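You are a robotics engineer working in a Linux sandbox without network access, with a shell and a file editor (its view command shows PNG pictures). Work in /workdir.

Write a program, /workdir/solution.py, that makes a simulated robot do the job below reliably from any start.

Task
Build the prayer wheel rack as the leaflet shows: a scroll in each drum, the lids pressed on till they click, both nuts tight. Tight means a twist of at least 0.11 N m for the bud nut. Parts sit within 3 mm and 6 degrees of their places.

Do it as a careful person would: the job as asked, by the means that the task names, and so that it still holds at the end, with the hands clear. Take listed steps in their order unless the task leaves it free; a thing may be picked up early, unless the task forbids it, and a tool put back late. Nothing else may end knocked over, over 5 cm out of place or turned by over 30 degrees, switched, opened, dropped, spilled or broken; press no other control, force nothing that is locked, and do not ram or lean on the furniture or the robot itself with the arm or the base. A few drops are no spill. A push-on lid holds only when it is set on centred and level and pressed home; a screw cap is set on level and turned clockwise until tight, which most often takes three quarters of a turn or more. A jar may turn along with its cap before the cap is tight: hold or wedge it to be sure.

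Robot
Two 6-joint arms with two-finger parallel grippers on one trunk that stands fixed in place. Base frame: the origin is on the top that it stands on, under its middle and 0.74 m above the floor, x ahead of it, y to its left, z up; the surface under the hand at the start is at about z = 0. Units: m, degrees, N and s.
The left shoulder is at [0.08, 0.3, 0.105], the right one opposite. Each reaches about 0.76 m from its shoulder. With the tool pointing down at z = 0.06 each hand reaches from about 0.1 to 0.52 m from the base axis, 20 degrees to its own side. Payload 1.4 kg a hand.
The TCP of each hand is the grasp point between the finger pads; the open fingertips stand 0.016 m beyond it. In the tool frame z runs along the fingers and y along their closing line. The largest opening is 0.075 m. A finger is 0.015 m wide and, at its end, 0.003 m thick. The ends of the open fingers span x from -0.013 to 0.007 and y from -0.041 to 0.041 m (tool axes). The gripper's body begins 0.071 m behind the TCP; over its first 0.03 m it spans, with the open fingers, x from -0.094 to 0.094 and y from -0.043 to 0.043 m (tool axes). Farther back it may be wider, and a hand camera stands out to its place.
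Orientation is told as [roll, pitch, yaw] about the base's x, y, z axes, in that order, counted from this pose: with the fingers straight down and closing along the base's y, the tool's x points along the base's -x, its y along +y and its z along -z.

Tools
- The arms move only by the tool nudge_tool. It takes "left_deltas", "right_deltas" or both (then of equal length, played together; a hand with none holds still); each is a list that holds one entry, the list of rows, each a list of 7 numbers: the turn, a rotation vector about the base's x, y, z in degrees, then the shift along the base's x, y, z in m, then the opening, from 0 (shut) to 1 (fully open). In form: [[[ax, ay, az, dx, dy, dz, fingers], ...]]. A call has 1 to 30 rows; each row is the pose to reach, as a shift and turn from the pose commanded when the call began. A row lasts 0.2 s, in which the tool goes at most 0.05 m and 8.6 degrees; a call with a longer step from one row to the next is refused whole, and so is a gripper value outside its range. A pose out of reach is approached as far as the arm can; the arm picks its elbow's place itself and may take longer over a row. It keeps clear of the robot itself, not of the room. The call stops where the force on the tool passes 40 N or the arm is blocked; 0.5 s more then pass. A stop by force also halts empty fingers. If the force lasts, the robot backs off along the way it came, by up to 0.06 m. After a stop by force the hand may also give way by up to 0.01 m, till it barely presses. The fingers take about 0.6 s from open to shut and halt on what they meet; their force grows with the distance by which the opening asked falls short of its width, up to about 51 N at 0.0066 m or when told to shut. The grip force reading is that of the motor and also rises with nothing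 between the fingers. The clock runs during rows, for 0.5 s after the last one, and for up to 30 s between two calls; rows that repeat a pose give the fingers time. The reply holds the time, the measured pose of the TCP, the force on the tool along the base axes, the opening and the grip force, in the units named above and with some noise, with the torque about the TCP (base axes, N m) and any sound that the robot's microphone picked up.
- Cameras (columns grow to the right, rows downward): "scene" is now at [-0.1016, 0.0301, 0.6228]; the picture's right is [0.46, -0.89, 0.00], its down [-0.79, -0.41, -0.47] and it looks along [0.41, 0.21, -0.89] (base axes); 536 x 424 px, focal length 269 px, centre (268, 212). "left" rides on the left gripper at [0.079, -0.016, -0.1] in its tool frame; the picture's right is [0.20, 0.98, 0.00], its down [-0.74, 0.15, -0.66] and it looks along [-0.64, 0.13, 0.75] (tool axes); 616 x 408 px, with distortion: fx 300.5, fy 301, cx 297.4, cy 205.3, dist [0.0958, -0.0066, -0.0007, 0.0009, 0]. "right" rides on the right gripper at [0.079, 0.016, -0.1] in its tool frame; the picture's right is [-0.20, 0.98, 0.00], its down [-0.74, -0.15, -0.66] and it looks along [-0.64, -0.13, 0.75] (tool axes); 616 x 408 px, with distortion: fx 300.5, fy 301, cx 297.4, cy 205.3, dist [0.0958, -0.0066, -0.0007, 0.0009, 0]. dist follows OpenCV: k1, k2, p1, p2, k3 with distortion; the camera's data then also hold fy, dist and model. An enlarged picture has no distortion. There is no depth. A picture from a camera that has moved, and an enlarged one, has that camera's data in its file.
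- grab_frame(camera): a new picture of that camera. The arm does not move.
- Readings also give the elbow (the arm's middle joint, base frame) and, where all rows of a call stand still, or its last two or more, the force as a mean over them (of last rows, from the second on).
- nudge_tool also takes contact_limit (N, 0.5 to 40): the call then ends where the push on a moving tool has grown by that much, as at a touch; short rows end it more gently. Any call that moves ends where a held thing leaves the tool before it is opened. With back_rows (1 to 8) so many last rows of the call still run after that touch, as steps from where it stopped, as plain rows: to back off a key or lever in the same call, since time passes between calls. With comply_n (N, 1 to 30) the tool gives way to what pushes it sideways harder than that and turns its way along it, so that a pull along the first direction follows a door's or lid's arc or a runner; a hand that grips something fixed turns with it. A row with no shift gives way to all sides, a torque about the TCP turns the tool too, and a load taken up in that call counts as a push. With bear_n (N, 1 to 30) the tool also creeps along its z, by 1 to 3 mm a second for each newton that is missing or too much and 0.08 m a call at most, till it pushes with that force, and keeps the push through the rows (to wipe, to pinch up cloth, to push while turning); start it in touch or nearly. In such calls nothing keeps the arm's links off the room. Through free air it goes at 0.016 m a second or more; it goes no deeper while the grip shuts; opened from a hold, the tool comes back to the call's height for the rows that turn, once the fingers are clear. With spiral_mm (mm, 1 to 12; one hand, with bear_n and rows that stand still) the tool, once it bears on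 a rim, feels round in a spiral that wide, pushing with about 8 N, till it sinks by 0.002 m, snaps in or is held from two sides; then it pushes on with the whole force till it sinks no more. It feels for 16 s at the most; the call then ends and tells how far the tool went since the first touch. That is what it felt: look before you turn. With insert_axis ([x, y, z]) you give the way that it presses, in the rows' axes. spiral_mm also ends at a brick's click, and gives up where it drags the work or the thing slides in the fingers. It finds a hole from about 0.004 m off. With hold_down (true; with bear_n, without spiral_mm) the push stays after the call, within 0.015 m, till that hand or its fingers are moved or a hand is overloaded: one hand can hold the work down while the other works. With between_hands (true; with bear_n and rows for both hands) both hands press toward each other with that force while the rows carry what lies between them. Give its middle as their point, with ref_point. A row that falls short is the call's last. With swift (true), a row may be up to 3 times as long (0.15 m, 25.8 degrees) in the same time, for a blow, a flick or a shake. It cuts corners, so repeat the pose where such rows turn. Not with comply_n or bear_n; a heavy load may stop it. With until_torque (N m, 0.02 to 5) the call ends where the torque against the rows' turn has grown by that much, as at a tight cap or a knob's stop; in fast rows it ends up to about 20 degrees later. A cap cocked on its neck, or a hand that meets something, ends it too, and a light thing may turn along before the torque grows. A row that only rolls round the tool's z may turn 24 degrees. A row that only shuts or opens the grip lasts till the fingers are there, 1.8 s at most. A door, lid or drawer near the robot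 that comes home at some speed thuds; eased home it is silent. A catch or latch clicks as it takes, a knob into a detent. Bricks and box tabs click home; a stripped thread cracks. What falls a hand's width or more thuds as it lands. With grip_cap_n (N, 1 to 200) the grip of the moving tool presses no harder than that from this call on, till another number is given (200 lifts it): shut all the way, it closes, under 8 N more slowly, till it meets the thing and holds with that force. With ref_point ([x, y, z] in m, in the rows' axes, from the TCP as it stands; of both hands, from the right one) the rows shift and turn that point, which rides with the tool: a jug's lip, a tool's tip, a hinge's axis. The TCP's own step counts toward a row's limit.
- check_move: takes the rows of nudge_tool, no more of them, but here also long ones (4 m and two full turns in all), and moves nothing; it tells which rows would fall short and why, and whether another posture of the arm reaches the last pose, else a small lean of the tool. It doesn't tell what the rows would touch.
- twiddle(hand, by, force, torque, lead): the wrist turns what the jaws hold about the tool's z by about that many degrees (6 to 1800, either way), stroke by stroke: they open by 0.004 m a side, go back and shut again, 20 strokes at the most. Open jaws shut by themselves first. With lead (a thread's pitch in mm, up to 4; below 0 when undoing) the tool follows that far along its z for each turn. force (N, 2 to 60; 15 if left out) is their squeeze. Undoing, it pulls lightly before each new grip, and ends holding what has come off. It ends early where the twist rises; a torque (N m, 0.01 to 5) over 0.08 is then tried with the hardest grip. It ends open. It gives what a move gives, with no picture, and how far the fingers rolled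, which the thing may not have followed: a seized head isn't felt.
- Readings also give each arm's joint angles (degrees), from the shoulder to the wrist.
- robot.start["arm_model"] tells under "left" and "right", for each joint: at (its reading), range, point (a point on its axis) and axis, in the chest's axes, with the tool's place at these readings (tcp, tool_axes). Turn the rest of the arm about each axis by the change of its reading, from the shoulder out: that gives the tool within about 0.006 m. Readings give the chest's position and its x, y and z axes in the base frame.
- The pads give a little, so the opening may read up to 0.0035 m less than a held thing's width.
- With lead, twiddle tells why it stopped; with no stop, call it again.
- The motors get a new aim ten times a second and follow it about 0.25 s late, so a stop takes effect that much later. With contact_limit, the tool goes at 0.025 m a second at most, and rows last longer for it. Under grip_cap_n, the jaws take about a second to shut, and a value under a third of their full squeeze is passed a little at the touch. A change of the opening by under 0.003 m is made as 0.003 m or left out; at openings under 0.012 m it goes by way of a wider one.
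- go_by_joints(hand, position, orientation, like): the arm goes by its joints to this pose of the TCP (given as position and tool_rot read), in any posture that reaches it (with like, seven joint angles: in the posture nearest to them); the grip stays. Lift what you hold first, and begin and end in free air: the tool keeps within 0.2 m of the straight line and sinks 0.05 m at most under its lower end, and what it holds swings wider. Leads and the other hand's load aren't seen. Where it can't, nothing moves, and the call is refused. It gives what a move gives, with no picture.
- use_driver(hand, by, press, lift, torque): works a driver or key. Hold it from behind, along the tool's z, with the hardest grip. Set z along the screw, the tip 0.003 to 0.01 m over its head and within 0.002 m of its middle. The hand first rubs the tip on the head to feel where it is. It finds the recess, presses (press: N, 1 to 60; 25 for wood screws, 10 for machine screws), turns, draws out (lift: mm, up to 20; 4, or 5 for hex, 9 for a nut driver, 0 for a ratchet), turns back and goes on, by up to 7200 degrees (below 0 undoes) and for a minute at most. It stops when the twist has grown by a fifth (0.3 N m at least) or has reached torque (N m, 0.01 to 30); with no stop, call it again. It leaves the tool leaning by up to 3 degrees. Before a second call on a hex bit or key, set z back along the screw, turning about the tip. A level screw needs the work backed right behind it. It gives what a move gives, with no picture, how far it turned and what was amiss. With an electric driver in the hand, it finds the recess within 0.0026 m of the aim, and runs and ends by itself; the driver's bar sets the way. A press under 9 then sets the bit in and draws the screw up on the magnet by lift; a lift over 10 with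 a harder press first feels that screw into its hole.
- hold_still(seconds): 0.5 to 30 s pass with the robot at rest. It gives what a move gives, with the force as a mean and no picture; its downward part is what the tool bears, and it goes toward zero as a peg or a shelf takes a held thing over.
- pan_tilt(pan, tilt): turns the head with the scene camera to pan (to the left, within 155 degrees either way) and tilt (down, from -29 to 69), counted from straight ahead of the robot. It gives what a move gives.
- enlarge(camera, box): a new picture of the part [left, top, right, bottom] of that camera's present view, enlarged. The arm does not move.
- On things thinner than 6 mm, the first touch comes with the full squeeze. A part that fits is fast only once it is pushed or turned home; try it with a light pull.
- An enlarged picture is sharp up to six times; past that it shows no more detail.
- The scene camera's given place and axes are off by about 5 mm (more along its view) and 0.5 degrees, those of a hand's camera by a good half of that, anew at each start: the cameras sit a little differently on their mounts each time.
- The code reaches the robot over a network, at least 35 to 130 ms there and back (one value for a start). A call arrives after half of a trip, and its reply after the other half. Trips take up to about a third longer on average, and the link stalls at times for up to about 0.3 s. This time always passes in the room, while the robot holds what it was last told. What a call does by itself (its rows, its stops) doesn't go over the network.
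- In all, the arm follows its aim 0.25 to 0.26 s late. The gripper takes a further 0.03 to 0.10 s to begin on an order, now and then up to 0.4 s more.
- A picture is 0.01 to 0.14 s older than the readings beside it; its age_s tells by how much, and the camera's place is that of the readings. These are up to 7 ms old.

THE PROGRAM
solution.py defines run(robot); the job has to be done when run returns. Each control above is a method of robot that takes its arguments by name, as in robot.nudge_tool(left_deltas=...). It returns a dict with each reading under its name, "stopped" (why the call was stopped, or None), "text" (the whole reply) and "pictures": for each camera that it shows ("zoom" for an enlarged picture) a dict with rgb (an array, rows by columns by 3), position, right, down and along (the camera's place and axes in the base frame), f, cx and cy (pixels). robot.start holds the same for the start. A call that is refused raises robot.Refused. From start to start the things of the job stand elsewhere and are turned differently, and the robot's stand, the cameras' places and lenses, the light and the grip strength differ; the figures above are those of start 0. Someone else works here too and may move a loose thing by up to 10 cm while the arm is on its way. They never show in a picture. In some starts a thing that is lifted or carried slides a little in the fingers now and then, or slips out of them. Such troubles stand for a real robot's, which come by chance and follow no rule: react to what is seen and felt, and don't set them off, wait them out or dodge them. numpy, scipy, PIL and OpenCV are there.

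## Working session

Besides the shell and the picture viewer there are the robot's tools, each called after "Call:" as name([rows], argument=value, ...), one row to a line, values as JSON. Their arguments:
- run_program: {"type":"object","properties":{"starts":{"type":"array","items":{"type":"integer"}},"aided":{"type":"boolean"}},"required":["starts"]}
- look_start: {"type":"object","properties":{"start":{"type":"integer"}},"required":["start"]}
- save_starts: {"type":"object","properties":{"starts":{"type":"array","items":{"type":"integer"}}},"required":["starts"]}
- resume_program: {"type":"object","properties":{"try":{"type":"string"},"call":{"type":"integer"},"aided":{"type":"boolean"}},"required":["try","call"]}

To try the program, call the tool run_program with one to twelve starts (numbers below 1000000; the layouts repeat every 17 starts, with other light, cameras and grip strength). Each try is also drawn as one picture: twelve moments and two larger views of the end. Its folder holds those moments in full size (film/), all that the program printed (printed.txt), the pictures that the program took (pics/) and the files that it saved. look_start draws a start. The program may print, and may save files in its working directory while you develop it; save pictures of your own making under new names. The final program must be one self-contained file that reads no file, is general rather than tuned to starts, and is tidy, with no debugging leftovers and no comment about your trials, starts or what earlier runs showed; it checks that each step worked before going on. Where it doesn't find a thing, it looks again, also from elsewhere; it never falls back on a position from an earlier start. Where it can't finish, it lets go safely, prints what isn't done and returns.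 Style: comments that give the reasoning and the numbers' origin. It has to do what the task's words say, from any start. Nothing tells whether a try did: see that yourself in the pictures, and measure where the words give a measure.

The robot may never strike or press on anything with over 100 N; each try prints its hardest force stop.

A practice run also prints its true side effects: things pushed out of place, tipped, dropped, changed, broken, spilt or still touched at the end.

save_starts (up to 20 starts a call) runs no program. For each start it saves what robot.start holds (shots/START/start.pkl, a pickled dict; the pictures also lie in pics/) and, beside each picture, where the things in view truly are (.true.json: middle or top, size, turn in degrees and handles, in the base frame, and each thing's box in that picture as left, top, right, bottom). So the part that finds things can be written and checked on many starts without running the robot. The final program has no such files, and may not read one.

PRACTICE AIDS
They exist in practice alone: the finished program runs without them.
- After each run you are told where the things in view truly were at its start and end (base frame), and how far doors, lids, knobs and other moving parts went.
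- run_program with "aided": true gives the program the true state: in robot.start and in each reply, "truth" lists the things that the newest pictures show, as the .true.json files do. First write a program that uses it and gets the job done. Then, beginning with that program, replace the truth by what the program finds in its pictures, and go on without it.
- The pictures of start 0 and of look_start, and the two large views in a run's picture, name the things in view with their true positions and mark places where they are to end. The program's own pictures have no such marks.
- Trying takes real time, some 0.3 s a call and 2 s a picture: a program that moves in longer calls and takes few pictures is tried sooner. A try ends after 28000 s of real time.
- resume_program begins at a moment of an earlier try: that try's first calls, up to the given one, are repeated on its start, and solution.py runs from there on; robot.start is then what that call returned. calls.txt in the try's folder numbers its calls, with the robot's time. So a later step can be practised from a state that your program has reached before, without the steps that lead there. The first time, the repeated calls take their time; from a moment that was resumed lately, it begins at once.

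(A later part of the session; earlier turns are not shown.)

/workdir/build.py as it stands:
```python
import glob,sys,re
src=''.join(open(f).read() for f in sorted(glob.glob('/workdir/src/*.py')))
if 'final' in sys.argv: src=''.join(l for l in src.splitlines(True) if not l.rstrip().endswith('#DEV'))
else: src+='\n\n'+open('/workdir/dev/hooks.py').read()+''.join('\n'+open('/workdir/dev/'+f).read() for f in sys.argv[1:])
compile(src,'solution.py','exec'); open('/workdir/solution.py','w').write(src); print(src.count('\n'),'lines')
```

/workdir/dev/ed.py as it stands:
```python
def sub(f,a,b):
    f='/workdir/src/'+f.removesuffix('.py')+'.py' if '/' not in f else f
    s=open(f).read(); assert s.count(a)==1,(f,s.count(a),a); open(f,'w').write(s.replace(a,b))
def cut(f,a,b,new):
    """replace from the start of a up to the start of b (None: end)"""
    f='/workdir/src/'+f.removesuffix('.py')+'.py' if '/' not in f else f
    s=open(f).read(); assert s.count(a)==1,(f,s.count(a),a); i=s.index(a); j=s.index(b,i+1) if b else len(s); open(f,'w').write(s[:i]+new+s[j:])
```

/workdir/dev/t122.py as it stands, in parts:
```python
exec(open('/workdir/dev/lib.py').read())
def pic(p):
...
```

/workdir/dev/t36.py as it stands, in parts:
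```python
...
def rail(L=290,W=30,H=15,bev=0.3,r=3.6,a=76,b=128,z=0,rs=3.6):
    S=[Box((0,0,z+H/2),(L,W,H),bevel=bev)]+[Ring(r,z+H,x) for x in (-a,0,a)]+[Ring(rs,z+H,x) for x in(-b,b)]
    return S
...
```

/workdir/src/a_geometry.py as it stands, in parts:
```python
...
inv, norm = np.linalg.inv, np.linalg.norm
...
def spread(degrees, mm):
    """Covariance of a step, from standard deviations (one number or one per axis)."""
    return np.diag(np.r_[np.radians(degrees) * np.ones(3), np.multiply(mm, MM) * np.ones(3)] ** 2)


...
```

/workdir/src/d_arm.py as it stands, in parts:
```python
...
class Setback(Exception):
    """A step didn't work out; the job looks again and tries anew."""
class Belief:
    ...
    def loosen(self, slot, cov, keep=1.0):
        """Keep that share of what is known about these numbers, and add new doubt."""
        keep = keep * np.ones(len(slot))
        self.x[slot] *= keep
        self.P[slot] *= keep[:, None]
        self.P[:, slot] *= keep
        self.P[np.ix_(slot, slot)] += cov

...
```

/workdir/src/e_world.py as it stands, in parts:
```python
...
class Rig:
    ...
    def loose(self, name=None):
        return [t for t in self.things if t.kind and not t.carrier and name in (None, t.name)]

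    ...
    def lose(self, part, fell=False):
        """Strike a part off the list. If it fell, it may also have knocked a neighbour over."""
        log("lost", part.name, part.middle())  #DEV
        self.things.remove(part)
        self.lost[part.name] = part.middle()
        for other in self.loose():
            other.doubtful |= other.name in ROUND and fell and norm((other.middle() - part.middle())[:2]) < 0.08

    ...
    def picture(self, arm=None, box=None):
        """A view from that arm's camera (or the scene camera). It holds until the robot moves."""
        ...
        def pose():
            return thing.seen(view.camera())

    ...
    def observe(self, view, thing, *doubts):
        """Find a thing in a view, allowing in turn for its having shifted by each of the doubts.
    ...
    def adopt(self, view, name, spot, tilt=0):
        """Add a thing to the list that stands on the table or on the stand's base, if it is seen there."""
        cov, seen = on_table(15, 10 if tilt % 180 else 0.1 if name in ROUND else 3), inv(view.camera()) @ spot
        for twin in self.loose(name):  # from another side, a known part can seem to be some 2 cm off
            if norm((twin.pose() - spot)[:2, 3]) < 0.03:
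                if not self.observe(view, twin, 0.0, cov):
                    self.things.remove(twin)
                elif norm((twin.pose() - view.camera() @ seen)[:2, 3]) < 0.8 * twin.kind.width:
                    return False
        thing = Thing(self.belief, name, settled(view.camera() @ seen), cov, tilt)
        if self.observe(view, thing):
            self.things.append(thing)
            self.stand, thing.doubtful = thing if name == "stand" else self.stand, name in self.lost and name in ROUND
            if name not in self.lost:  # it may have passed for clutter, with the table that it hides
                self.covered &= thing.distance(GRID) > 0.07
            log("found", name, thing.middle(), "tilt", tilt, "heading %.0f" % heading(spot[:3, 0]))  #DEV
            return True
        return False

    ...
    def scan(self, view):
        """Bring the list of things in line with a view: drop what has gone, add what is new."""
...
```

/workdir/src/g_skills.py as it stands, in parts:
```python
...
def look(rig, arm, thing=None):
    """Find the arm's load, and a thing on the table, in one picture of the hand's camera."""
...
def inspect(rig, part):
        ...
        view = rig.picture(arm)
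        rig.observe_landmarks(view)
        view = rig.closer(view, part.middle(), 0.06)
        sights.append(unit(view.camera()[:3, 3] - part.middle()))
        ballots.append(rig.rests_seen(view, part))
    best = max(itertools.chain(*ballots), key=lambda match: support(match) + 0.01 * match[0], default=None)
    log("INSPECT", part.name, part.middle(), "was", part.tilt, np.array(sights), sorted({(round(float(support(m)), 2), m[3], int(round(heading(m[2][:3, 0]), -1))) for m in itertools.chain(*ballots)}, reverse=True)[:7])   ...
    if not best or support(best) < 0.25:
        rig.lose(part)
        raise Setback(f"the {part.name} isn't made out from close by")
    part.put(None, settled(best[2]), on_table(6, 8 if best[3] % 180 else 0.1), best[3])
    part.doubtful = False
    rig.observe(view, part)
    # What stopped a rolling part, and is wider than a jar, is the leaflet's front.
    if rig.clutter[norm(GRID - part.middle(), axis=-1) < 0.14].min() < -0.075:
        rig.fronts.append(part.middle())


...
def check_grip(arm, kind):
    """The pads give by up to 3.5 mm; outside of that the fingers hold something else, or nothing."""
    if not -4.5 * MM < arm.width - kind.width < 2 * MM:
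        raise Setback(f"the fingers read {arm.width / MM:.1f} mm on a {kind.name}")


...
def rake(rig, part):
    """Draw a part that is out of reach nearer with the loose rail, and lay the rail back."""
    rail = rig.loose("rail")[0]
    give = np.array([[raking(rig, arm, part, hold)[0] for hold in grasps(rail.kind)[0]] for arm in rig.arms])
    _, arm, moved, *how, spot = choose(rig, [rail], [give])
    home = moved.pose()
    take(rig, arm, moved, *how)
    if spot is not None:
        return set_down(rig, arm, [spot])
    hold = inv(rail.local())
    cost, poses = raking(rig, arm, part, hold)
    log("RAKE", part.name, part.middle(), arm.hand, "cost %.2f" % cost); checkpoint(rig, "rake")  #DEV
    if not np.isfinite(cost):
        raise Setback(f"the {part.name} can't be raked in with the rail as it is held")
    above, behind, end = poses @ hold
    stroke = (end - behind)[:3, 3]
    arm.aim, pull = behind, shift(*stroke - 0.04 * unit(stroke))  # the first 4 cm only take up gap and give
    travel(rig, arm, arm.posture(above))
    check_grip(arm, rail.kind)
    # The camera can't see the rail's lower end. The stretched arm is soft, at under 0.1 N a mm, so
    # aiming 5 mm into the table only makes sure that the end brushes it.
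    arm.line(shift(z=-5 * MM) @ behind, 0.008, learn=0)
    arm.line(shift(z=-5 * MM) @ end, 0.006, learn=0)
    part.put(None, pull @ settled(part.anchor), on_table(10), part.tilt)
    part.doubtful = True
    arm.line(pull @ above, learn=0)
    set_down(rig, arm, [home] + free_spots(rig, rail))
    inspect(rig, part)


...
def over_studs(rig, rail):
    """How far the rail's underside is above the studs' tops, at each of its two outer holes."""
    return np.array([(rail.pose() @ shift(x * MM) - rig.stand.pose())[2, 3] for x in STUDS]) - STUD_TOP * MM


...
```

```bash
cd /workdir && ./sg 044_start206 37 41 "like|found" | cut -c1-170; ./sg 044_start206 100 104 "like|found" | cut -c1-170; grep "choose\|CHOOSE\|grip " runs/044_start206/log.txt | head -12 | cut -c1-170; ls runs/044_start206/ runs/044_start206/pics 2>/dev/null | head -20; cat src/c_models.py
```

```text
 40 20.9 like ['bush'] [0.1962 -0.4183 0.0002] share 0.45 fill 0.92 spill 0.18 wood 0.80
 40 20.9 found bush [0.1949 -0.4164 0.0045] tilt 0 heading -0
 41 20.9 like ['bush'] [0.4043 -0.2295 -0.0003] share 0.81 fill 0.90 spill 0.00 wood 1.00
 41 20.9 found bush [0.4042 -0.2295 0.0045] tilt 0 heading 0
 103 87.3 fit bush right BAD share 0.27 n 81 maha 3.2 d [0.05 0.29 -0.11 -0.41 0.69 0.73] sd [0.7634 0.5685 0.8845] f 300 swell -0.37
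 104 87.3 like ['nut'] [0.1993 -0.4231 0.0025] share 0.60 fill 0.89 spill 0.00 wood 1.00
 104 87.3 found nut [0.1969 -0.4214 0.0135] tilt 0 heading 0
 104 87.3 PLAN bush [0.079 -0.0889 -0. ] right grasp 5 facing 48 lean 0 cost 1.41 None
 104   87.3 choose bush 1 take 0.22 give 0.76
 120  106.4 grip bush 0.0189
 144  123.9 choose bush 0 take 0.23 give 0.77
 170  143.5 grip bush 0.0191
 206  172.1 choose bush 0 take 0.57 give 0.77
 224  184.1 grip bush 0.0178
 256  205.4 choose drum 1 take 0.01 give 0.08
 270  219.2 grip drum 0.051
 298  240.1 choose drum 1 take 0.01 give 0.29
 312  252.4 grip drum 0.0513
 348  277.9 choose drum 0 take 0.43 give 0.71
 366  289.9 grip drum 0.0506
runs/044_start206/:
calls.txt
ck
film
film.png
fits
ft.pkl
log.txt
map.png
pics
printed.txt
solution.py

runs/044_start206/pics:
000_left.json
000_left.png
000_right.json
000_right.png
000_scene.json
000_scene.png


# ---------------------------------------------------------------------------------------------
# The things of the job and the robot's body, in mm. The sizes were measured by fitting these very
# shapes to close pictures. A model's origin is the middle of its underside.
# ---------------------------------------------------------------------------------------------

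SPINDLES, STUDS = (-76, 0, 76), (-128, 128)
BASE_TOP, SPINDLE_TOP, STUD_TOP = 26, 118, 131
NUT_ENTERS = 3.8  # how far a nut goes over its stud before the thread has to be turned
PRESSES = (8, 14, 20, 26, 31, 36)  # N; a lid takes 5 to 25, and the joints' friction some more
TURNS = 9  # at most; at a pitch of 1 mm the rest of the way takes about six
TIGHT = 0.19  # N m: the 0.11 that is asked for, and more than twice the readings' noise on top

SHAPES = {
    "stand": [Box((0, 0, 13.85), (290, 83.8, 24.3), bevel=2)]
    + [Box((x, 0, 66.25), (22.3, 22.3, 80.5), bevel=2) for x in STUDS]
    + [Turned([(2.7, 106.5), (2.7, 128.8), (1.6, 130.3)], "steel", x) for x in STUDS]
    + [Turned([(2.55, 26), (2.55, 114.8), (0.8, 117.7)], "steel", x, pitch=3) for x in SPINDLES],
    "bush": [Turned([(10, 0), (10, 9)], "gold", pitch=1.2), Ring(4, 9)],
    "drum": [Turned([(26.85, 40.5), (26.85, 45.9), (25.75, 48.4)], "copper", bore=23.5),
             Turned([(25.35, 0), (26.85, 2.2), (26.85, 8)], "copper", bore=23.5),
             Turned([(25.75, 8), (25.75, 40.5)], "copper", bore=23.5), Ring(23.55, 48.4), Ring(3, 0, facing=-1)],
    "scroll": [Turned([(18.3, 0), (19.35, 1), (19.35, 36.1), (18, 37.4)], "gold"), Ring(3.45, 35.5)],
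    "lid": [Turned([(26.95, 5.5), (26.95, 8.9), (9, 13.4)], "gold"), Turned([(22.1, 0), (23.3, 5.5)], "gold"),
            Turned([(9, 9), (9, 25), (7.65, 26)], "plain", pitch=1.5), Ring(3, 26), Ring(3, 0, facing=-1)],
    "rail": [Box((0, 0, 7.5), (290.3, 30.2, 15))] + [Ring(3.3, 15, x) for x in SPINDLES]
    + [Ring(3.7, 15, x) for x in STUDS],
    "nut": [Turned([(10.4, 0), (12.95, 3.2), (12.9, 11.8), (5.4, 21.8), (0.65, 27.3)], "gold", pitch=1.5),
            Ring(10.4, 0, facing=-1), Ring(3, 0, facing=-1)],
}


class Kind:
    """How one kind of part is held and where it goes. Lengths are given in mm, forces in N."""

    def __init__(self, name, places, seat, height, width, low, pad, grip, weight):
        self.name, self.places, self.grip, self.weight = name, places, grip, weight
        self.seat, self.height = seat * MM, height * MM  # its underside on the stand; its height
        self.width, self.low = width * MM, low * MM  # width where it is held; fingertips' height
        self.pad = np.array([pad[0], 0, pad[1]]) * MM  # the point of the pads that meets its axis
        self.tip = (STUD_TOP if name in ("rail", "nut") else SPINDLE_TOP) * MM
        self.rest = self.tip - NUT_ENTERS * MM if name == "nut" else self.seat  # where it is let go


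# In the leaflet's order. Drum and scroll are held high, so that they hang plumb and the scroll can
# be let well into its drum; a lid is held by its knob. The weights are from how far the arm sags.
KINDS = {kind.name: kind for kind in (
    Kind("bush", SPINDLES, 26, 9, 20, 2.5, (-1, 11), 20, 0.2),
    Kind("drum", SPINDLES, 35, 48, 52, 27, (-5, 5), 30, 1.2),
    Kind("scroll", SPINDLES, 38.2, 37, 38, 24, (-2, 10), 12, 0.45),
    Kind("lid", SPINDLES, 77, 26, 18, 15.5, (-1, 11), 30, 0.45),
    Kind("rail", (0,), 106.4, 15, 30, 3, (-2, 10), 45, 1.0),
    Kind("nut", STUDS, 121.4, 27, 25.5, 3, (-1, 11), 40, 0.7))}


def variant(kind, **changes):
    kind = copy.copy(kind)
    vars(kind).update(changes)
    return kind


def tipped(name, waist, width, rights, rests):
    """A kind of part once it has fallen over. It is then held across its waist (a height on its axis).
    Tilted by less than rights it falls back upright; otherwise it comes to one of its other rests."""
    return variant(KINDS[name], waist=waist * MM, width=width * MM, rights=rights, rests=rests)


# The rests are the tilts of the profile's faces. A part tips where its middle passes over the edge
# of its underside; rights keeps some 5 degrees short of that.
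TIPPED = {kind.name: kind for kind in (
    tipped("bush", 4.5, 20, 60, (90,)), tipped("drum", 24, 52, 43, (90, 180)), tipped("scroll", 18.7, 38, 40, (90,)),
    tipped("lid", 7.2, 54, 70, (138, 180)), tipped("nut", 7.5, 25.5, 38, (90, 128)))}
# What has rolled against something leaves no room for a finger there, and is taken by its ends.
# The fingers are flat for some 20 mm from their tips, and go no deeper than that.
ENDWISE = {name: variant(kind, width=kind.height, low=max(kind.width - 0.02, 2.5 * MM))
           for name, kind in TIPPED.items() if name in ("bush", "drum", "scroll")}


def lying(name, tilt):
    """The pose of a part whose top is tilted toward x, with its middle over the origin, touching z = 0."""
    if not tilt:
        return np.eye(4)
    T = turn(1, tilt) @ shift(z=-KINDS[name].height / 2)
    corners = [(side * r, 0, z) for s in SHAPES[name] if isinstance(s, Turned) for r, z in zip(s.r, s.z) for side in (-1, 1)]
    return shift(z=-apply(T, corners)[:, 2].min()) @ T


def assembly(done):
    """The stand's shapes with those of the finished parts, given as (name, place). The rail serves
    as a landmark too; the others only hide things, for the drums' bright bands mislead a fit."""
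    shapes = list(SHAPES["stand"])
    for name, place in done:
        if ({"bush": "drum", "scroll": "lid"}.get(name), place) not in done:  # else it is covered
            for shape in map(copy.copy, SHAPES[name]):
                shape.centre = shape.centre + (place * MM, 0, KINDS[name].seat)
                shape.colour = shape.colour if name == "rail" else None
                shapes.append(shape)
    return shapes


OPEN = 0.075
FINGER = [(15.5, -5.4, 5.5, 0, 2.8), (2.5, -17.5, 5.6, 0, 5.0), (-11.6, -30.1, 5.6, 0.85, 7.55),
          (-40.5, -56.7, 5.5, 2.7, 19.8), (-62, -85, 5.5, 3.5, 29)]


def finger_shapes(width):
    wedges = [Wedge(FINGER[i:i + 2], width, side, "black" if i < 3 else None)
              for side in (-1, 1) for i in range(4)]
    return wedges + [Box((-38, 0, -80), (106, 70 + width / MM, 40), None)]


def chain(start, end, radius, count):
    """Balls (x, y, z, radius) along a line."""
    return np.c_[np.linspace(start, end, count), np.full(count, radius)]


def hand_balls(hand, width):
    """The hand as balls in tool axes. Their radii include a margin that grows away from the tips."""
    balls, table = [], np.array(FINGER)[::-1]
    for z in (15.5, 9, 2.5, -4, -11.6, -19, -26, -33, -40.5, -51, -62):
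        back, front, _, thick = (np.interp(z, table[:, 0], table[:, k]) for k in range(1, 5))
        for side in (-1, 1):
            y = side * (width / 2 / MM + thick / 2)
            inset = min(thick / 2, (front - back) / 4)
            balls.append(chain((back + inset, y, z), (front - inset, y, z), thick / 2 + 0.5,
                               2 + int((front - back) / max(thick, 9))))
    balls += [chain((x, -36, -84), (x, 36, -84), 17, 5) for x in (-84, -64, -44, -24, -4)]
    balls += [chain((-44, 0, -120), (-44, 0, -165), 38, 3), chain((15, 0, -125), (65, 0, -115), 12, 4),
              [(89, -16 * SIDE[hand], -111, 25)]]  # motor, the camera's stalk, the camera
    return np.vstack(balls) * MM


def part_balls(name):
    if name == "rail":
        return np.vstack([chain((-138, y, 7.5), (138, y, 7.5), 8.5, 15) for y in (-7, 7)]) * MM
    kind = KINDS[name]
    r = 0.027 if name == "lid" else kind.width / 2
    return np.array([(r * np.cos(a), r * np.sin(a), z, MM) for a in np.radians(range(0, 360, 45))
                     for z in (0, kind.height)] + [(0, 0, 0, MM)])


# The robot's own body, as large as it is taken to be by check_move, to whose answers these numbers
# were fitted: the arms' feet and columns, and the head's post, which leans back from the origin.
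FEET = [Box((60, y, 0), (62, 203, 114), bevel=15) for y in (-300, 300)]
FIXED_BALLS = np.vstack([(60, y, z, r) for y in (-300, 300) for z, r in ((45, 34), (99, 56))]
                        + [chain((16, 0, 50), (-150, 0, 440), 22, 17), chain((-16, 0, 0), (-16, 0, 27), 58, 2)]) * MM


def link_balls(hand, q):
    """Balls for the upper arm (the first six), forearm and wrist; q may be an array of postures."""
    shoulder, elbow, pitch, yaw, tool = links(hand, q)
    pieces = [(shoulder, chain((-8, 0, 40), (-8, 0, 264), 41, 6)), (elbow, chain((-55, 0, 14), (-40, 0, 75), 48, 2)),
              (elbow, chain((-32, 0, 120), (0, 0, 252), 45, 4)), (yaw, chain((0, 0, 0), (0, 0, 0), 45, 1))]
    return np.concatenate([carried(T, balls * MM) for T, balls in pieces], -2)


def carried(T, balls):
    points = apply(T, balls[:, :3])
    return np.concatenate([points, np.broadcast_to(balls[:, 3:], points.shape[:-1] + (1,))], -1)
```

```bash
cd /workdir && ./sg 044_start220 1140 1156 "follow|align" | cut -c1-220;  ./sg 044_start220 1166 1400 "put_on|held|set down|threaded|SETB|TIGHT" | cut -c1-170; for f in runs/04[0-4]*/log.txt; do n=$(grep -c "[0-9] thing " $f); [ $n -ne 16 ] && echo $f $n; done
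```

```text
1140 1021.4 follow right miss [0. -0.29 0.36 -0.37 -0. 0.1 ] mm [-0.0814 -0.0515 0.6944] way [0. 1. -1. 1. 0. 0.] 
1142 1023.1 follow right miss [-0.07 -1.27 0.08 0.21 -0.38 -0.6 ] mm [-2.07 -1.51 9.64] way [1. -1. 1. -1. -1. -1.] 
1144 1023.1 align stand 0 off 4.84 [-0.09 1.29 0.8 2.34 1.84 -10.26]
1146 1025.7 follow right miss [-0.14 -0.76 -0.44 0.26 -0.2 -0.19] mm [-0.33 -1.64 8.44] way [1. -1. 1. -1. -1. 1.] 
1148 1025.7 align stand 1 off 3.37 [-0.17 1.1 0.43 0.1 1.32 -8.83]
1150 1028.0 follow right miss [-0.16 -0.79 -0.02 -0.24 0.07 -0.03] mm [0.21 -1.16 6.68] way [1. -1. 1. -1. -1. 1.] 
1152 1028.0 align stand 2 off 2.35 [-0.33 1.03 0.16 -0.34 0.51 -6.38]
1154 1030.3 follow right miss [0.14 -0.79 0.09 -0.17 0.14 -0.15] mm [-0.15 1.62 5.89] way [1. -1. 1. -1. -1. 1.] 
1156 1030.3 align stand 3 off 3.07 [-0.44 0.92 -0.12 0.19 -2.08 -5.7 ]
1166 1037.2 SETBACK the right hand doesn't come to rest at the stand 
1169 1039.4 TEXT go_by_joints 
1198 1062.2 set down nut [0.3312 0.0024 0.0156] off [1.39 2.57 2.15] tilt 0 rest 0 cost 0.19
1203 1065.5 PLAN nut [0.3325 0.0032 0. ] right grasp 7 facing 0 lean 0 cost 2.09 None
1221 1075.8 held nut [0.21 -0.01 0. 0.09 -0.16 1.21]
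1221 1075.8 put_on nut -128 facing 22 drop 0.0 cost 1.70
1234 1085.7 ERR nut view -0.7 lat 0.2 up 0.2 dist 136 | z 0.3 true [527. -316. 135.]
1234 1085.7 ERR nut view -0.4 lat 0.2 up 0.1 dist 136 | z 0.2 true [527. -316. 135.]
1248 1093.9 ERR nut view -1.3 lat 0.0 up 0.4 dist 136 | z 0.7 true [542. -333. 153.]
1252 1096.2 threaded nut 0 0 [-0.59 -0.25 0.28 0.3 -0.18 -3.35]
1252 1096.2 ERR nut view -1.0 lat -1.1 up -0.1 dist 136 | z 0.2 true [542. -333. 141.]
1257 1099.9 SEATED nut -128 True [-128.15 0. 127.76]
1257 1099.9 ERR nut view -1.5 lat -1.1 up 0.1 dist 136 | z 0.4 true [542. -333. 141.]
1259 1102.2 STROKE right cost 4.50 [-337.5 -457.5] tilt 40
1286 1118.8 CHECKPOINT stroke real 2125
1301 1127.1 stroke height 5.6 idle 0.075
1301 1127.1 ERR nut view -0.4 lat -0.1 up -0.3 dist 138 | z -0.2 true [542. -333. 141.] {'yaw': -128.0, 'tilt': 0, 'foot_top_z': [0.127, 0.154]}
1309 1140.5 CHECKPOINT stroke real 2182
1318 1144.8 stroke height 5.3 idle 0.092
1318 1144.8 ERR nut view -0.1 lat -0.1 up -0.4 dist 137 | z -0.4 true [542. -333. 141.] {'yaw': 111.0, 'tilt': 0, 'foot_top_z': [0.127, 0.154]}
1326 1157.7 CHECKPOINT stroke real 2232
1329 1157.7 stroke height 5.2 idle 0.102
1329 1157.7 ERR nut view -0.5 lat -0.3 up 0.3 dist 137 | z 0.4 true [542. -333. 140.] {'yaw': -3.0, 'tilt': 0, 'foot_top_z': [0.127, 0.154]}
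1337 1171.5 CHECKPOINT stroke real 2277
1346 1175.8 stroke height 5.0 idle 0.104
1346 1175.8 ERR nut view -0.8 lat 0.0 up 0.2 dist 135 | z 0.4 true [542. -333. 140.] {'yaw': -121.0, 'tilt': 0, 'foot_top_z': [0.127, 0.154]}
1354 1188.7 CHECKPOINT stroke real 2324
1360 1191.1 stroke height 4.7 idle 0.106
1360 1191.1 ERR nut view -0.9 lat 0.2 up 0.1 dist 137 | z 0.3 true [542. -333. 140.] {'yaw': 118.0, 'tilt': 0, 'foot_top_z': [0.126, 0.153]}
1368 1204.3 CHECKPOINT stroke real 2374
1371 1204.3 stroke height 4.6 idle 0.108
1371 1204.3 ERR nut view -1.2 lat 0.0 up 0.8 dist 137 | z 1.1 true [542. -333. 139.] {'yaw': 1.0, 'tilt': 0, 'foot_top_z': [0.126, 0.153]}
1379 1217.6 CHECKPOINT stroke real 2418
1382 1217.6 stroke height 4.4 idle 0.106
1382 1217.6 ERR nut view -1.2 lat -0.1 up 0.6 dist 138 | z 0.9 true [542. -333. 139.] {'yaw': -119.0, 'tilt': 0, 'foot_top_z': [0.126, 0.153]}
1390 1230.7 CHECKPOINT stroke real 2462
1393 1230.7 stroke height 3.9 idle 0.108
1393 1230.7 ERR nut view -1.2 lat -0.2 up -0.1 dist 137 | z 0.2 true [542. -333. 139.] {'yaw': 124.0, 'tilt': 0, 'foot_top_z': [0.125, 0.152]}
runs/040_start219/log.txt 0
runs/041_start219/log.txt 0
runs/042_start219/log.txt 0
runs/043_start219/log.txt 24
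runs/043_start5115/log.txt 17
runs/043_start5132/log.txt 17
runs/043_start5149/log.txt 18
runs/044_start206/log.txt 17
```

```bash
cd /workdir && cat > /tmp/e1.py <<'EOF'
import sys; sys.path.insert(0,'/workdir/dev')
from ed import *
sub('g_skills', """        check_grip(arm, rail.kind)
        look(rig, arm)
        ends = over_studs(rig, rail)""", """        check_grip(arm, rail.kind)
        rig.belief.loosen(rail.slot, spread((0.3, 3, 0.1), (1, 0.1, 1)))  # it pivots in the pads when one end bears
        look(rig, arm)
        ends = over_studs(rig, rail)""")
sub('g_skills', """        rig.lose(part)
        raise Setback(f"the {part.name} isn't made out from close by")""", """        rig.lose(part)
        rig.scan(rig.picture(arm))  # it may be a part of another kind
        raise Setback(f"the {part.name} isn't made out from close by")""")
sub('e_world', """        for twin in self.loose(name):  # from another side, a known part can seem to be some 2 cm off
            if norm((twin.pose() - spot)[:2, 3]) < 0.03:
                if not self.observe(view, twin, 0.0, cov):
                    self.things.remove(twin)
                elif norm((twin.pose() - view.camera() @ seen)[:2, 3]) < 0.8 * twin.kind.width:
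                    return False""", """        for twin in self.loose():  # from afar, a part can have seemed to be some 2 cm off, or of another kind
            if norm((twin.pose() - spot)[:2, 3]) < (0.03 if twin.name == name else 0.012):
                if not self.observe(view, twin, 0.0, cov):
                    self.things.remove(twin)
                elif twin.name == name and norm((twin.pose() - view.camera() @ seen)[:2, 3]) < 0.8 * twin.kind.width:
                    return False""")
EOF
python /tmp/e1.py && cat dev/hooks.py | head -150; grep -n "def truth_error" -A22 dev/hooks.py | head -5 >/dev/null
```

```text
import pickle as _pk, os as _os, time as _time
np.set_printoptions(linewidth=250,precision=3,suppress=True)
class DEV: keep=True; f=None; calls=0; clock=0; truth=[]; n=0; pic=0; t0=_time.time(); quiet=False; rig=None; ft=[]; cmds=[]
def log(*a):
    if DEV.quiet: return
    if DEV.f is None: DEV.f=open('log.txt','w')
    print('%4d %6.1f'%(DEV.calls,DEV.clock),*[np.array2string(x,precision=4 if np.abs(x).max()<1 and x.shape==(3,) else 2,separator=' ',max_line_width=300) if isinstance(x,np.ndarray) and x.size else x for x in a],file=DEV.f,flush=True)
def crash():
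    import traceback; return 'CRASH '+traceback.format_exc().replace('\n',' | ')[-900:]
def count_call(name,reply):
    DEV.calls+=1; DEV.clock=reply.get('clock',DEV.clock)
    if reply.get('truth'): DEV.truth=reply['truth']
    t=reply['text']
    if name=='nudge_tool' and DEV.rig:
        for a in DEV.rig.arms: DEV.ft.append((DEV.calls,a.hand,reply[a.hand+'_joint angles'],reply.get(a.hand+'_mean force'),reply[a.hand+'_ft_force'],reply[a.hand+'_torque'],a.load is not None))
    if reply.get('stopped') or 'leant' in t or name not in('nudge_tool','grab_frame','enlarge','pan_tilt','check_move') or 'sound' in t.lower() or 'hear' in t.lower() or 'microphone' in t.lower(): log('TEXT',name,' | '.join(l for l in t.split('\n') if not l.startswith(('left_','right_','chest','clock','head pan')))[:700])
NAMES={'stand':'wheel stand','bush':'bearing bush','drum':'wheel drum','scroll':'paper scroll','lid':'drum lid','rail':'top rail','nut':'bud nut'}
def report(rig,arm=None):
    x=rig.belief.x
    if arm: s=x[arm.slot]; log("calib",arm.hand,"zero",s[:6],"sag",s[6:10],"offset",s[10:13]*1000,"play",s[13:19],"drift",s[19:]*1000); return
    for t in rig.things: log('thing',t.name,t.pose()[:3,3],round(float(heading(t.pose()[:3,0])),1),type(t.carrier).__name__)
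    im=np.dstack([np.maximum(rig.bare*120,(rig.walls<0)*255),rig.bare*120,rig.covered*120+(rig.clutter<0)*130]).astype(np.uint8)
    for t in rig.things: cv2.circle(im,tuple(int(v) for v in (t.pose()[1::-1,3]-GRID[0,0,1::-1])/CELL),2,(0,255,0),-1)
    cv2.imwrite('map.png',cv2.resize(im[::-1,::-1],None,fx=3,fy=3,interpolation=0))
def shape_name(s): return ([k for k in SHAPES if SHAPES[k][0] is s[0]]+[None])[0]
def show_fit(view,shapes,prior,T,others,cov,after,share,count,good):
    name=shape_name(shapes) or 'fingers'; d=gap(prior,T)
    log('fit',name,view.arm.hand if view.arm else 'scene','OK' if good else 'BAD','share %.2f n %d maha %.1f'%(share,count,d@inv(cov)@d),'d',d*np.r_[[57.3]*3,[1000]*3],'sd',np.sqrt(np.diag(after))[3:]*1000,'f %d swell %.2f'%(view.f[0],fit.last['swell']))
    if name=='fingers' and good or DEV.quiet: return
    if not hasattr(view,'im'): view.im=cv2.resize(cv2.cvtColor(view.picture['rgb'],cv2.COLOR_RGB2BGR),None,fx=1.5,fy=1.5,interpolation=cv2.INTER_CUBIC); view.no=DEV.calls; cv2.putText(view.im,str(view.no),(5,20),0,0.7,(255,255,0),2)
    P,M,C=outline(shapes,T,others); uv,n,g,ok=in_pixels(view,T,P,M)
    for p in uv[ok]: cv2.circle(view.im,tuple(int(x) for x in np.round(((p+.5)*1.5-.5)*8)),6,(0,255,0) if good else (255,0,255),-1,cv2.LINE_AA,3)
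    _os.makedirs('fits',exist_ok=True); cv2.imwrite('fits/%04d.jpg'%view.no,view.im)
    if view.arm:
        DEV.n+=1; pic=dict(view.picture); pic['rgb']=cv2.imencode('.png',pic['rgb'])[1] if not good or DEV.keep else None
        if pic['rgb'] is not None: pic['done']=list(DEV.rig.done) if DEV.rig else []; _pk.dump((pic,name,prior,T,cov,[(p,shape_name(s) or view.arm.width) for p,s in others],share,good),open('fits/%04d_%s_%d.pkl'%(view.no,name,DEV.n),'wb'))

def dump_rig(rig):
    th=rig.things; ref=lambda c: None if c is None else ('arm',rig.arms.index(c)) if isinstance(c,Arm) else ('thing',th.index(c))
    skip=('rig','belief','robot','arms','things','stand','shapes','kind','carrier','load')
    own=lambda o:{k:v for k,v in vars(o).items() if k not in skip}
    return dict(calls=DEV.calls,rig=own(rig),belief=vars(rig.belief),stand=ref(rig.stand),arms=[(own(a),ref(a.load)) for a in rig.arms],things=[(own(t),ref(t.carrier)) for t in th])
def load_rig(robot,d):
    rig=Rig.__new__(Rig); rig.clicked=False; rig.chance=np.random.default_rng(0); rig.done=[]; rig.lost={}; rig.fronts=[]; rig.casts=dict(scene=0,left=0,right=0); rig.pale,rig.printed=np.zeros((2,)+GRID.shape[:2],bool); rig.walls=np.full(GRID.shape[:2],0.5,np.float32); vars(rig).update(d['rig']); rig.robot=robot; rig.belief=Belief(); vars(rig.belief).update(d['belief'])
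    rig.arms=[Arm.__new__(Arm) for _ in d['arms']]; rig.things=[Thing.__new__(Thing) for _ in d['things']]
    get=lambda r: None if r is None else (rig.arms if r[0]=='arm' else rig.things)[r[1]]
    for a,(v,l) in zip(rig.arms,d['arms']): a.aim=None; a.shunned=[]; a.bumps=[]; vars(a).update(v); a.rig=rig; a.belief=rig.belief; a.load=get(l)
    for t,(v,c) in zip(rig.things,d['things']): t.tilt=0; t.rest=np.eye(4); t.doubtful=False; vars(t).update(v); t.belief=rig.belief; t.shapes=SHAPES[t.name]; t.kind=(TIPPED if t.tilt else KINDS).get(t.name); t.carrier=get(c); t.bias=t.bias if hasattr(t,'bias') else rig.belief.add(np.diag([0.035,0.035,0.015])**2*({'nut':1}.get(t.name,0.01))**2)
    rig.stand=get(d['stand']); [rig.finish(t) for t in list(rig.things) if getattr(t,'fast',0)]; rig.stand.shapes=assembly(rig.done); DEV.calls=d['calls']; DEV.rig=rig; [a.take(robot.start) for a in rig.arms if robot and 'left_position' in robot.start]; return rig
def checkpoint(rig,tag):
    DEV.rig=rig
    if DEV.quiet: return
    _os.makedirs('ck',exist_ok=True); import gzip
    with gzip.open('ck/%d.pkl.gz'%DEV.calls,'wb',compresslevel=1) as f: _pk.dump(dump_rig(rig),f)
    log('CHECKPOINT',tag,'real %.0f'%(_time.time()-DEV.t0)); _pk.dump((DEV.ft,DEV.cmds),open('ft.pkl','wb'))
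def resume(robot,path):
    import gzip
    return load_rig(robot,_pk.load(gzip.open('/workdir/runs/'+path)))
def truth_error(rig,arm,part,more=False):
    T=[t for t in DEV.truth if t['name']==NAMES[part.name]]; S=[t for t in DEV.truth if t['name']=='wheel stand']
    if not T or not S: return
    c=apply(part.pose(),part.kind.height/2*UP); t=min(T,key=lambda t:norm(t['centre']-c))
    e=(c-apply(rig.stand.pose(),0.06585*UP))-(np.array(t['centre'])-S[0]['centre'])
    cam=(arm.pose()@arm.lens)[:3,3]; v=unit(c-cam); l=unit(np.cross(UP,v)); u=np.cross(v,l)
    log('ERR',part.name,'view %.1f lat %.1f up %.1f dist %.0f | z %.1f'%(e@v/MM,e@l/MM,e@u/MM,norm(c-cam)/MM,e[2]/MM),'true',np.array(t['centre'])/MM,{k:v for k,v in t.items() if k not in('name','centre','size','box')} if more else '','stand',S[0]['centre'],S[0].get('yaw',''))
def keep_view(rig,view,part):
    if DEV.quiet: return
    _os.makedirs('insp',exist_ok=True); pic=dict(view.picture); pic['rgb']=cv2.imencode('.png',pic['rgb'])[1]
    T=[t for t in DEV.truth if t['name']==NAMES[part.name]]
    _pk.dump((pic,rig.arms.index(view.arm),dump_rig(rig),part.name,part.middle(),T),open('insp/%04d.pkl'%DEV.calls,'wb'))
```

```bash
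cd /workdir && python build.py && cp -r src bak/src_045 && python -c "import ast;ast.parse(open('solution.py').read())" && ls -d runs/03[5-9]* runs/04* | sed 's/.*_start//' | awk '{print $1%17}' | sort -n | uniq -c | tr '\n' ' '; df -h /workdir | tail -1
```

```text
2657 lines
      1 0       1 1       5 2       2 3       3 4       1 5       1 6       2 7       4 8       1 9       1 10       1 11       2 12       1 13       9 15       5 16 /dev/vda        252G   22G   60G  27% /
```

Call:
run_program(starts=[206,1003,1004,1008,1009,1017], aided=true)

```text
start 206: the program ran to its end; ended at 1135 s after 1237 calls; force stops 0; side effects: none; picture: runs/045_start206/film.png
truly, at the start (base frame, m): wheel stand middle [0.29, -0.23, 0.066], turned -90.0 degrees; bearing bush middle [0.08, -0.088, 0.005], turned 145.0 degrees; wheel drum middle [0.129, -0.163, 0.024], turned 11.0 degrees; paper scroll middle [0.398, -0.124, 0.019], turned 126.0 degrees; bearing bush middle [0.374, 0.187, 0.005], turned -33.0 degrees; wheel drum middle [0.242, -0.011, 0.024], turned 130.0 degrees; paper scroll middle [0.334, -0.604, 0.019], turned 180.0 degrees; bearing bush middle [0.412, -0.23, 0.005], turned 46.0 degrees; wheel drum middle [0.349, -0.507, 0.024], turned -57.0 degrees; paper scroll middle [0.317, -0.43, 0.019], turned -20.0 degrees; top rail middle [0.202, -0.236, 0.008], turned -85.0 degrees; drum lid middle [0.184, 0.106, 0.013], turned 73.0 degrees; drum lid middle [0.037, -0.56, 0.013], turned -60.0 degrees; drum lid middle [0.163, -0.574, 0.013], turned -35.0 degrees; bud nut middle [0.315, 0.106, 0.014], turned 118.0 degrees; leaflet middle [0.575, -0.248, 0.133], turned -98.0 degrees
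truly, at the end (base frame, m): wheel stand middle [0.29, -0.23, 0.066], turned -90.0 degrees; wheel drum middle [0.29, -0.306, 0.059], turned 54.0 degrees; wheel drum middle [0.29, -0.23, 0.059], turned 75.0 degrees; wheel drum middle [0.29, -0.153, 0.059], turned 45.0 degrees; top rail middle [0.291, -0.229, 0.114], turned -90.0 degrees; drum lid middle [0.29, -0.306, 0.09], turned -18.0 degrees; drum lid middle [0.29, -0.23, 0.09], turned 65.0 degrees; drum lid middle [0.29, -0.153, 0.09], turned 67.0 degrees; bud nut middle [0.29, -0.358, 0.135], turned 31.0 degrees; bud nut middle [0.29, -0.102, 0.135], turned -154.0 degrees; lid middle [0.585, 0.31, 0.065], turned -90.0 degrees; beeswax tin middle [0.585, 0.31, 0.035], turned -90.0 degrees
The rack is built.

start 1003: the program ran to its end; ended at 1123 s after 1284 calls; force stops 0; side effects: none; picture: runs/045_start1003/film.png
truly, at the start (base frame, m): wheel stand middle [0.3, 0.317, 0.066], turned -86.0 degrees; bearing bush middle [0.42, 0.344, 0.005], turned -75.0 degrees; wheel drum middle [0.221, 0.556, 0.024], turned -74.0 degrees; wheel drum middle [0.128, 0.564, 0.024], turned 137.0 degrees; paper scroll middle [0.396, -0.169, 0.019], turned -11.0 degrees; bearing bush middle [0.141, 0.05, 0.005], turned 70.0 degrees; wheel drum middle [0.039, 0.089, 0.024], turned 95.0 degrees; paper scroll middle [0.128, -0.022, 0.019], turned 138.0 degrees; top rail middle [0.193, 0.238, 0.008], turned -94.0 degrees; drum lid middle [0.347, 0.053, 0.013], turned 57.0 degrees; drum lid middle [0.342, -0.09, 0.013], turned 156.0 degrees; bud nut middle [0.338, 0.68, 0.014], turned -168.0 degrees; bud nut middle [0.239, -0.127, 0.014], turned 79.0 degrees; lid middle [0.545, -0.33, 0.104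], turned -90.0 degrees; cinnabar jar middle [0.545, -0.33, 0.054], turned -90.0 degrees; leaflet middle [0.594, 0.163, 0.133], turned -94.0 degrees
truly, at the end (base frame, m): wheel stand middle [0.299, 0.317, 0.066], turned -86.0 degrees; wheel drum middle [0.294, 0.393, 0.059], turned -76.0 degrees; wheel drum middle [0.299, 0.317, 0.059], turned 76.0 degrees; wheel drum middle [0.304, 0.241, 0.059], turned 114.0 degrees; top rail middle [0.299, 0.316, 0.114], turned 94.0 degrees; drum lid middle [0.294, 0.393, 0.09], turned 22.0 degrees; drum lid middle [0.299, 0.317, 0.09], turned 104.0 degrees; drum lid middle [0.304, 0.241, 0.09], turned -170.0 degrees; bud nut middle [0.29, 0.445, 0.135], turned 155.0 degrees; bud nut middle [0.308, 0.19, 0.135], turned 105.0 degrees; lid middle [0.545, -0.33, 0.104], turned -90.0 degrees; cinnabar jar middle [0.545, -0.33, 0.054], turned -90.0 degrees
The rack is built.

start 1004: the program ran to its end; ended at 1278 s after 1332 calls; force stops 0; side effects: none; picture: runs/045_start1004/film.png
truly, at the start (base frame, m): wheel stand middle [0.276, 0.07, 0.066], turned -90.0 degrees; wheel drum middle [0.201, 0.335, 0.024], turned -49.0 degrees; paper scroll middle [0.401, 0.543, 0.019], turned 147.0 degrees; bearing bush middle [0.118, 0.113, 0.005], turned 10.0 degrees; wheel drum middle [0.11, 0.483, 0.024], turned 135.0 degrees; paper scroll middle [0.273, -0.276, 0.019], turned 119.0 degrees; bearing bush middle [0.126, -0.015, 0.005], turned -129.0 degrees; wheel drum middle [0.198, -0.161, 0.024], turned 4.0 degrees; paper scroll middle [0.202, -0.349, 0.019], turned 65.0 degrees; top rail middle [0.195, 0.059, 0.008], turned -89.0 degrees; drum lid middle [0.375, 0.128, 0.013], turned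 -180.0 degrees; drum lid middle [0.334, -0.166, 0.013], turned -34.0 degrees; drum lid middle [0.517, -0.254, 0.013], turned -170.0 degrees; bud nut middle [0.408, 0.439, 0.014], turned -23.0 degrees; bud nut middle [0.403, -0.193, 0.014], turned -98.0 degrees; lid middle [0.545, -0.53, 0.104], turned -90.0 degrees
truly, at the end (base frame, m): wheel stand middle [0.276, 0.07, 0.066], turned -90.0 degrees; wheel drum middle [0.276, 0.07, 0.059], turned -162.0 degrees; wheel drum middle [0.276, 0.145, 0.059], turned -38.0 degrees; wheel drum middle [0.277, -0.006, 0.059], turned 12.0 degrees; top rail middle [0.276, 0.07, 0.114], turned -90.0 degrees; drum lid middle [0.276, 0.145, 0.09], turned -150.0 degrees; drum lid middle [0.277, -0.006, 0.09], turned -5.0 degrees; drum lid middle [0.276, 0.07, 0.09], turned -127.0 degrees; bud nut middle [0.276, 0.198, 0.135], turned -87.0 degrees; bud nut middle [0.277, -0.058, 0.135], turned -78.0 degrees; lid middle [0.545, -0.53, 0.104], turned -90.0 degrees; cinnabar jar middle [0.545, -0.53, 0.054], turned -90.0 degrees
The rack is built.

start 1008: the program ran to its end; ended at 1336 s after 1486 calls; force stops 0; side effects: none; picture: runs/045_start1008/film.png
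truly, at the start (base frame, m): wheel stand middle [0.296, 0.26, 0.066], turned -87.0 degrees; bearing bush middle [0.088, 0.557, 0.005], turned -52.0 degrees; wheel drum middle [0.385, 0.46, 0.024], turned 3.0 degrees; paper scroll middle [0.208, 0.711, 0.019], turned -178.0 degrees; wheel drum middle [0.249, 0.497, 0.024], turned 40.0 degrees; paper scroll middle [0.205, -0.241, 0.019], turned 119.0 degrees; bearing bush middle [0.147, 0.295, 0.005], turned 165.0 degrees; wheel drum middle [0.258, -0.152, 0.024], turned -146.0 degrees; paper scroll middle [0.17, -0.13, 0.019], turned -152.0 degrees; top rail middle [0.197, 0.27, 0.008], turned -90.0 degrees; drum lid middle [0.27, 0.631, 0.013], turned -91.0 degrees; drum lid middle [0.13, 0.101, 0.013], turned -14.0 degrees; drum lid middle [0.315, 0.045, 0.013], turned -118.0 degrees; bud nut middle [0.453, 0.036, 0.014], turned -56.0 degrees; lid middle [0.545, -0.33, 0.104], turned -90.0 degrees; cinnabar jar middle [0.545, -0.33, 0.054], turned -90.0 degrees
truly, at the end (base frame, m): wheel stand middle [0.296, 0.26, 0.066], turned -87.0 degrees; wheel drum middle [0.296, 0.26, 0.059], turned -1.0 degrees; wheel drum middle [0.3, 0.184, 0.059], turned -58.0 degrees; top rail middle [0.295, 0.261, 0.114], turned -87.0 degrees; drum lid middle [0.291, 0.336, 0.09], turned -140.0 degrees; drum lid middle [0.296, 0.26, 0.09], turned 6.0 degrees; drum lid middle [0.3, 0.184, 0.09], turned -85.0 degrees; bud nut middle [0.289, 0.388, 0.135], turned 7.0 degrees; bud nut middle [0.303, 0.132, 0.135], turned -44.0 degrees; lid middle [0.545, -0.33, 0.104], turned -90.0 degrees; cinnabar jar middle [0.545, -0.33, 0.054], turned -90.0 degrees
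drum: the drum isn't seen where it was
nut: the nut sticks above the rail
The rack is built.

start 1009: the program ran to its end; ended at 1082 s after 1280 calls; force stops 0; side effects: none; picture: runs/045_start1009/film.png
truly, at the start (base frame, m): wheel stand middle [0.286, 0.299, 0.066], turned 88.0 degrees; bearing bush middle [0.409, 0.413, 0.005], turned -101.0 degrees; wheel drum middle [0.136, 0.473, 0.024], turned -77.0 degrees; paper scroll middle [0.332, 0.558, 0.019], turned 88.0 degrees; bearing bush middle [0.386, 0.272, 0.005], turned -137.0 degrees; wheel drum middle [0.152, 0.616, 0.024], turned -127.0 degrees; paper scroll middle [0.098, -0.084, 0.019], turned 154.0 degrees; bearing bush middle [0.218, -0.292, 0.005], turned 11.0 degrees; wheel drum middle [0.134, 0.2, 0.024], turned -73.0 degrees; paper scroll middle [0.527, -0.006, 0.019], turned 176.0 degrees; top rail middle [0.204, 0.269, 0.008], turned -91.0 degrees; drum lid middle [0.402, 0.347, 0.013], turned -139.0 degrees; drum lid middle [0.269, -0.084, 0.013], turned -16.0 degrees; drum lid middle [0.102, 0.016, 0.013], turned 156.0 degrees; bud nut middle [0.222, 0.677, 0.014], turned -19.0 degrees; bud nut middle [0.222, 0.041, 0.014], turned -24.0 degrees
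truly, at the end (base frame, m): wheel stand middle [0.286, 0.299, 0.066], turned 88.0 degrees; wheel drum middle [0.288, 0.375, 0.059], turned -109.0 degrees; wheel drum middle [0.286, 0.299, 0.059], turned 164.0 degrees; wheel drum middle [0.283, 0.223, 0.059], turned 39.0 degrees; top rail middle [0.286, 0.298, 0.114], turned 88.0 degrees; drum lid middle [0.288, 0.375, 0.09], turned -159.0 degrees; drum lid middle [0.283, 0.223, 0.09], turned 36.0 degrees; drum lid middle [0.286, 0.299, 0.09], turned -91.0 degrees; bud nut middle [0.29, 0.427, 0.135], turned -72.0 degrees; bud nut middle [0.282, 0.171, 0.135], turned -3.0 degrees; lid middle [0.545, -0.33, 0.104], turned -90.0 degrees; leaflet middle [0.554, 0.378, 0.133], turned -90.0 degrees; cinnabar jar middle [0.545, -0.33, 0.054], turned -90.0 degrees
The rack is built.

start 1017: the program ran to its end; ended at 1633 s after 2122 calls; force stops 0; side effects: none; picture: runs/045_start1017/film.png
truly, at the start (base frame, m): wheel stand middle [0.29, 0.27, 0.066], turned -90.0 degrees; bearing bush middle [0.408, 0.277, 0.005], turned 104.0 degrees; wheel drum middle [0.441, 0.518, 0.024], turned 155.0 degrees; paper scroll middle [0.141, 0.776, 0.019], turned 29.0 degrees; wheel drum middle [0.066, 0.503, 0.024], turned -27.0 degrees; paper scroll middle [0.489, -0.169, 0.019], turned 179.0 degrees; bearing bush middle [0.335, -0.044, 0.005], turned 159.0 degrees; wheel drum middle [0.185, -0.156, 0.024], turned -128.0 degrees; paper scroll middle [0.283, 0.067, 0.019], turned 167.0 degrees; top rail middle [0.173, 0.295, 0.008], turned 75.0 degrees; drum lid middle [0.164, 0.659, 0.013], turned -38.0 degrees; drum lid middle [0.427, 0.152, 0.013], turned 12.0 degrees; drum lid middle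 [0.284, -0.11, 0.013], turned 12.0 degrees; bud nut middle [0.21, 0.524, 0.014], turned -58.0 degrees; bud nut middle [0.076, 0.12, 0.014], turned -116.0 degrees; lid middle [0.545, -0.33, 0.104], turned -90.0 degrees
truly, at the end (base frame, m): wheel stand middle [0.29, 0.27, 0.066], turned -90.0 degrees; wheel drum middle [0.291, 0.346, 0.059], turned -166.0 degrees; wheel drum middle [0.29, 0.27, 0.059], turned -138.0 degrees; wheel drum middle [0.29, 0.194, 0.059], turned -110.0 degrees; top rail middle [0.291, 0.27, 0.114], turned -90.0 degrees; drum lid middle [0.291, 0.346, 0.09], turned -94.0 degrees; drum lid middle [0.29, 0.194, 0.09], turned 29.0 degrees; drum lid middle [0.29, 0.27, 0.09], turned 74.0 degrees; bud nut middle [0.291, 0.398, 0.135], turned -112.0 degrees; bud nut middle [0.29, 0.142, 0.135], turned -120.0 degrees
scroll: the scroll isn't seen where it was
lid: the left arm stopped: stopped in row 7 (left hand): the held thing left the tool; the commanded pose is now the measured one
rail: the left arm fell short
rail: the left arm fell short
rail: the stand isn't seen where it was
rail: the stand isn't seen where it was
rail: the rail can't be set down as it is held
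rail: the stand isn't seen where it was
rail: the rail can't be set down as it is held
rail: the right hand doesn't come to rest at the stand
rail: the rail can't be set down as it is held
rail: the stand isn't seen where it was
rail: the rail can't be set down as it is held
nut: a pose is out of reach
nut: the nut can't be put on as it is held
The rack is built.
```

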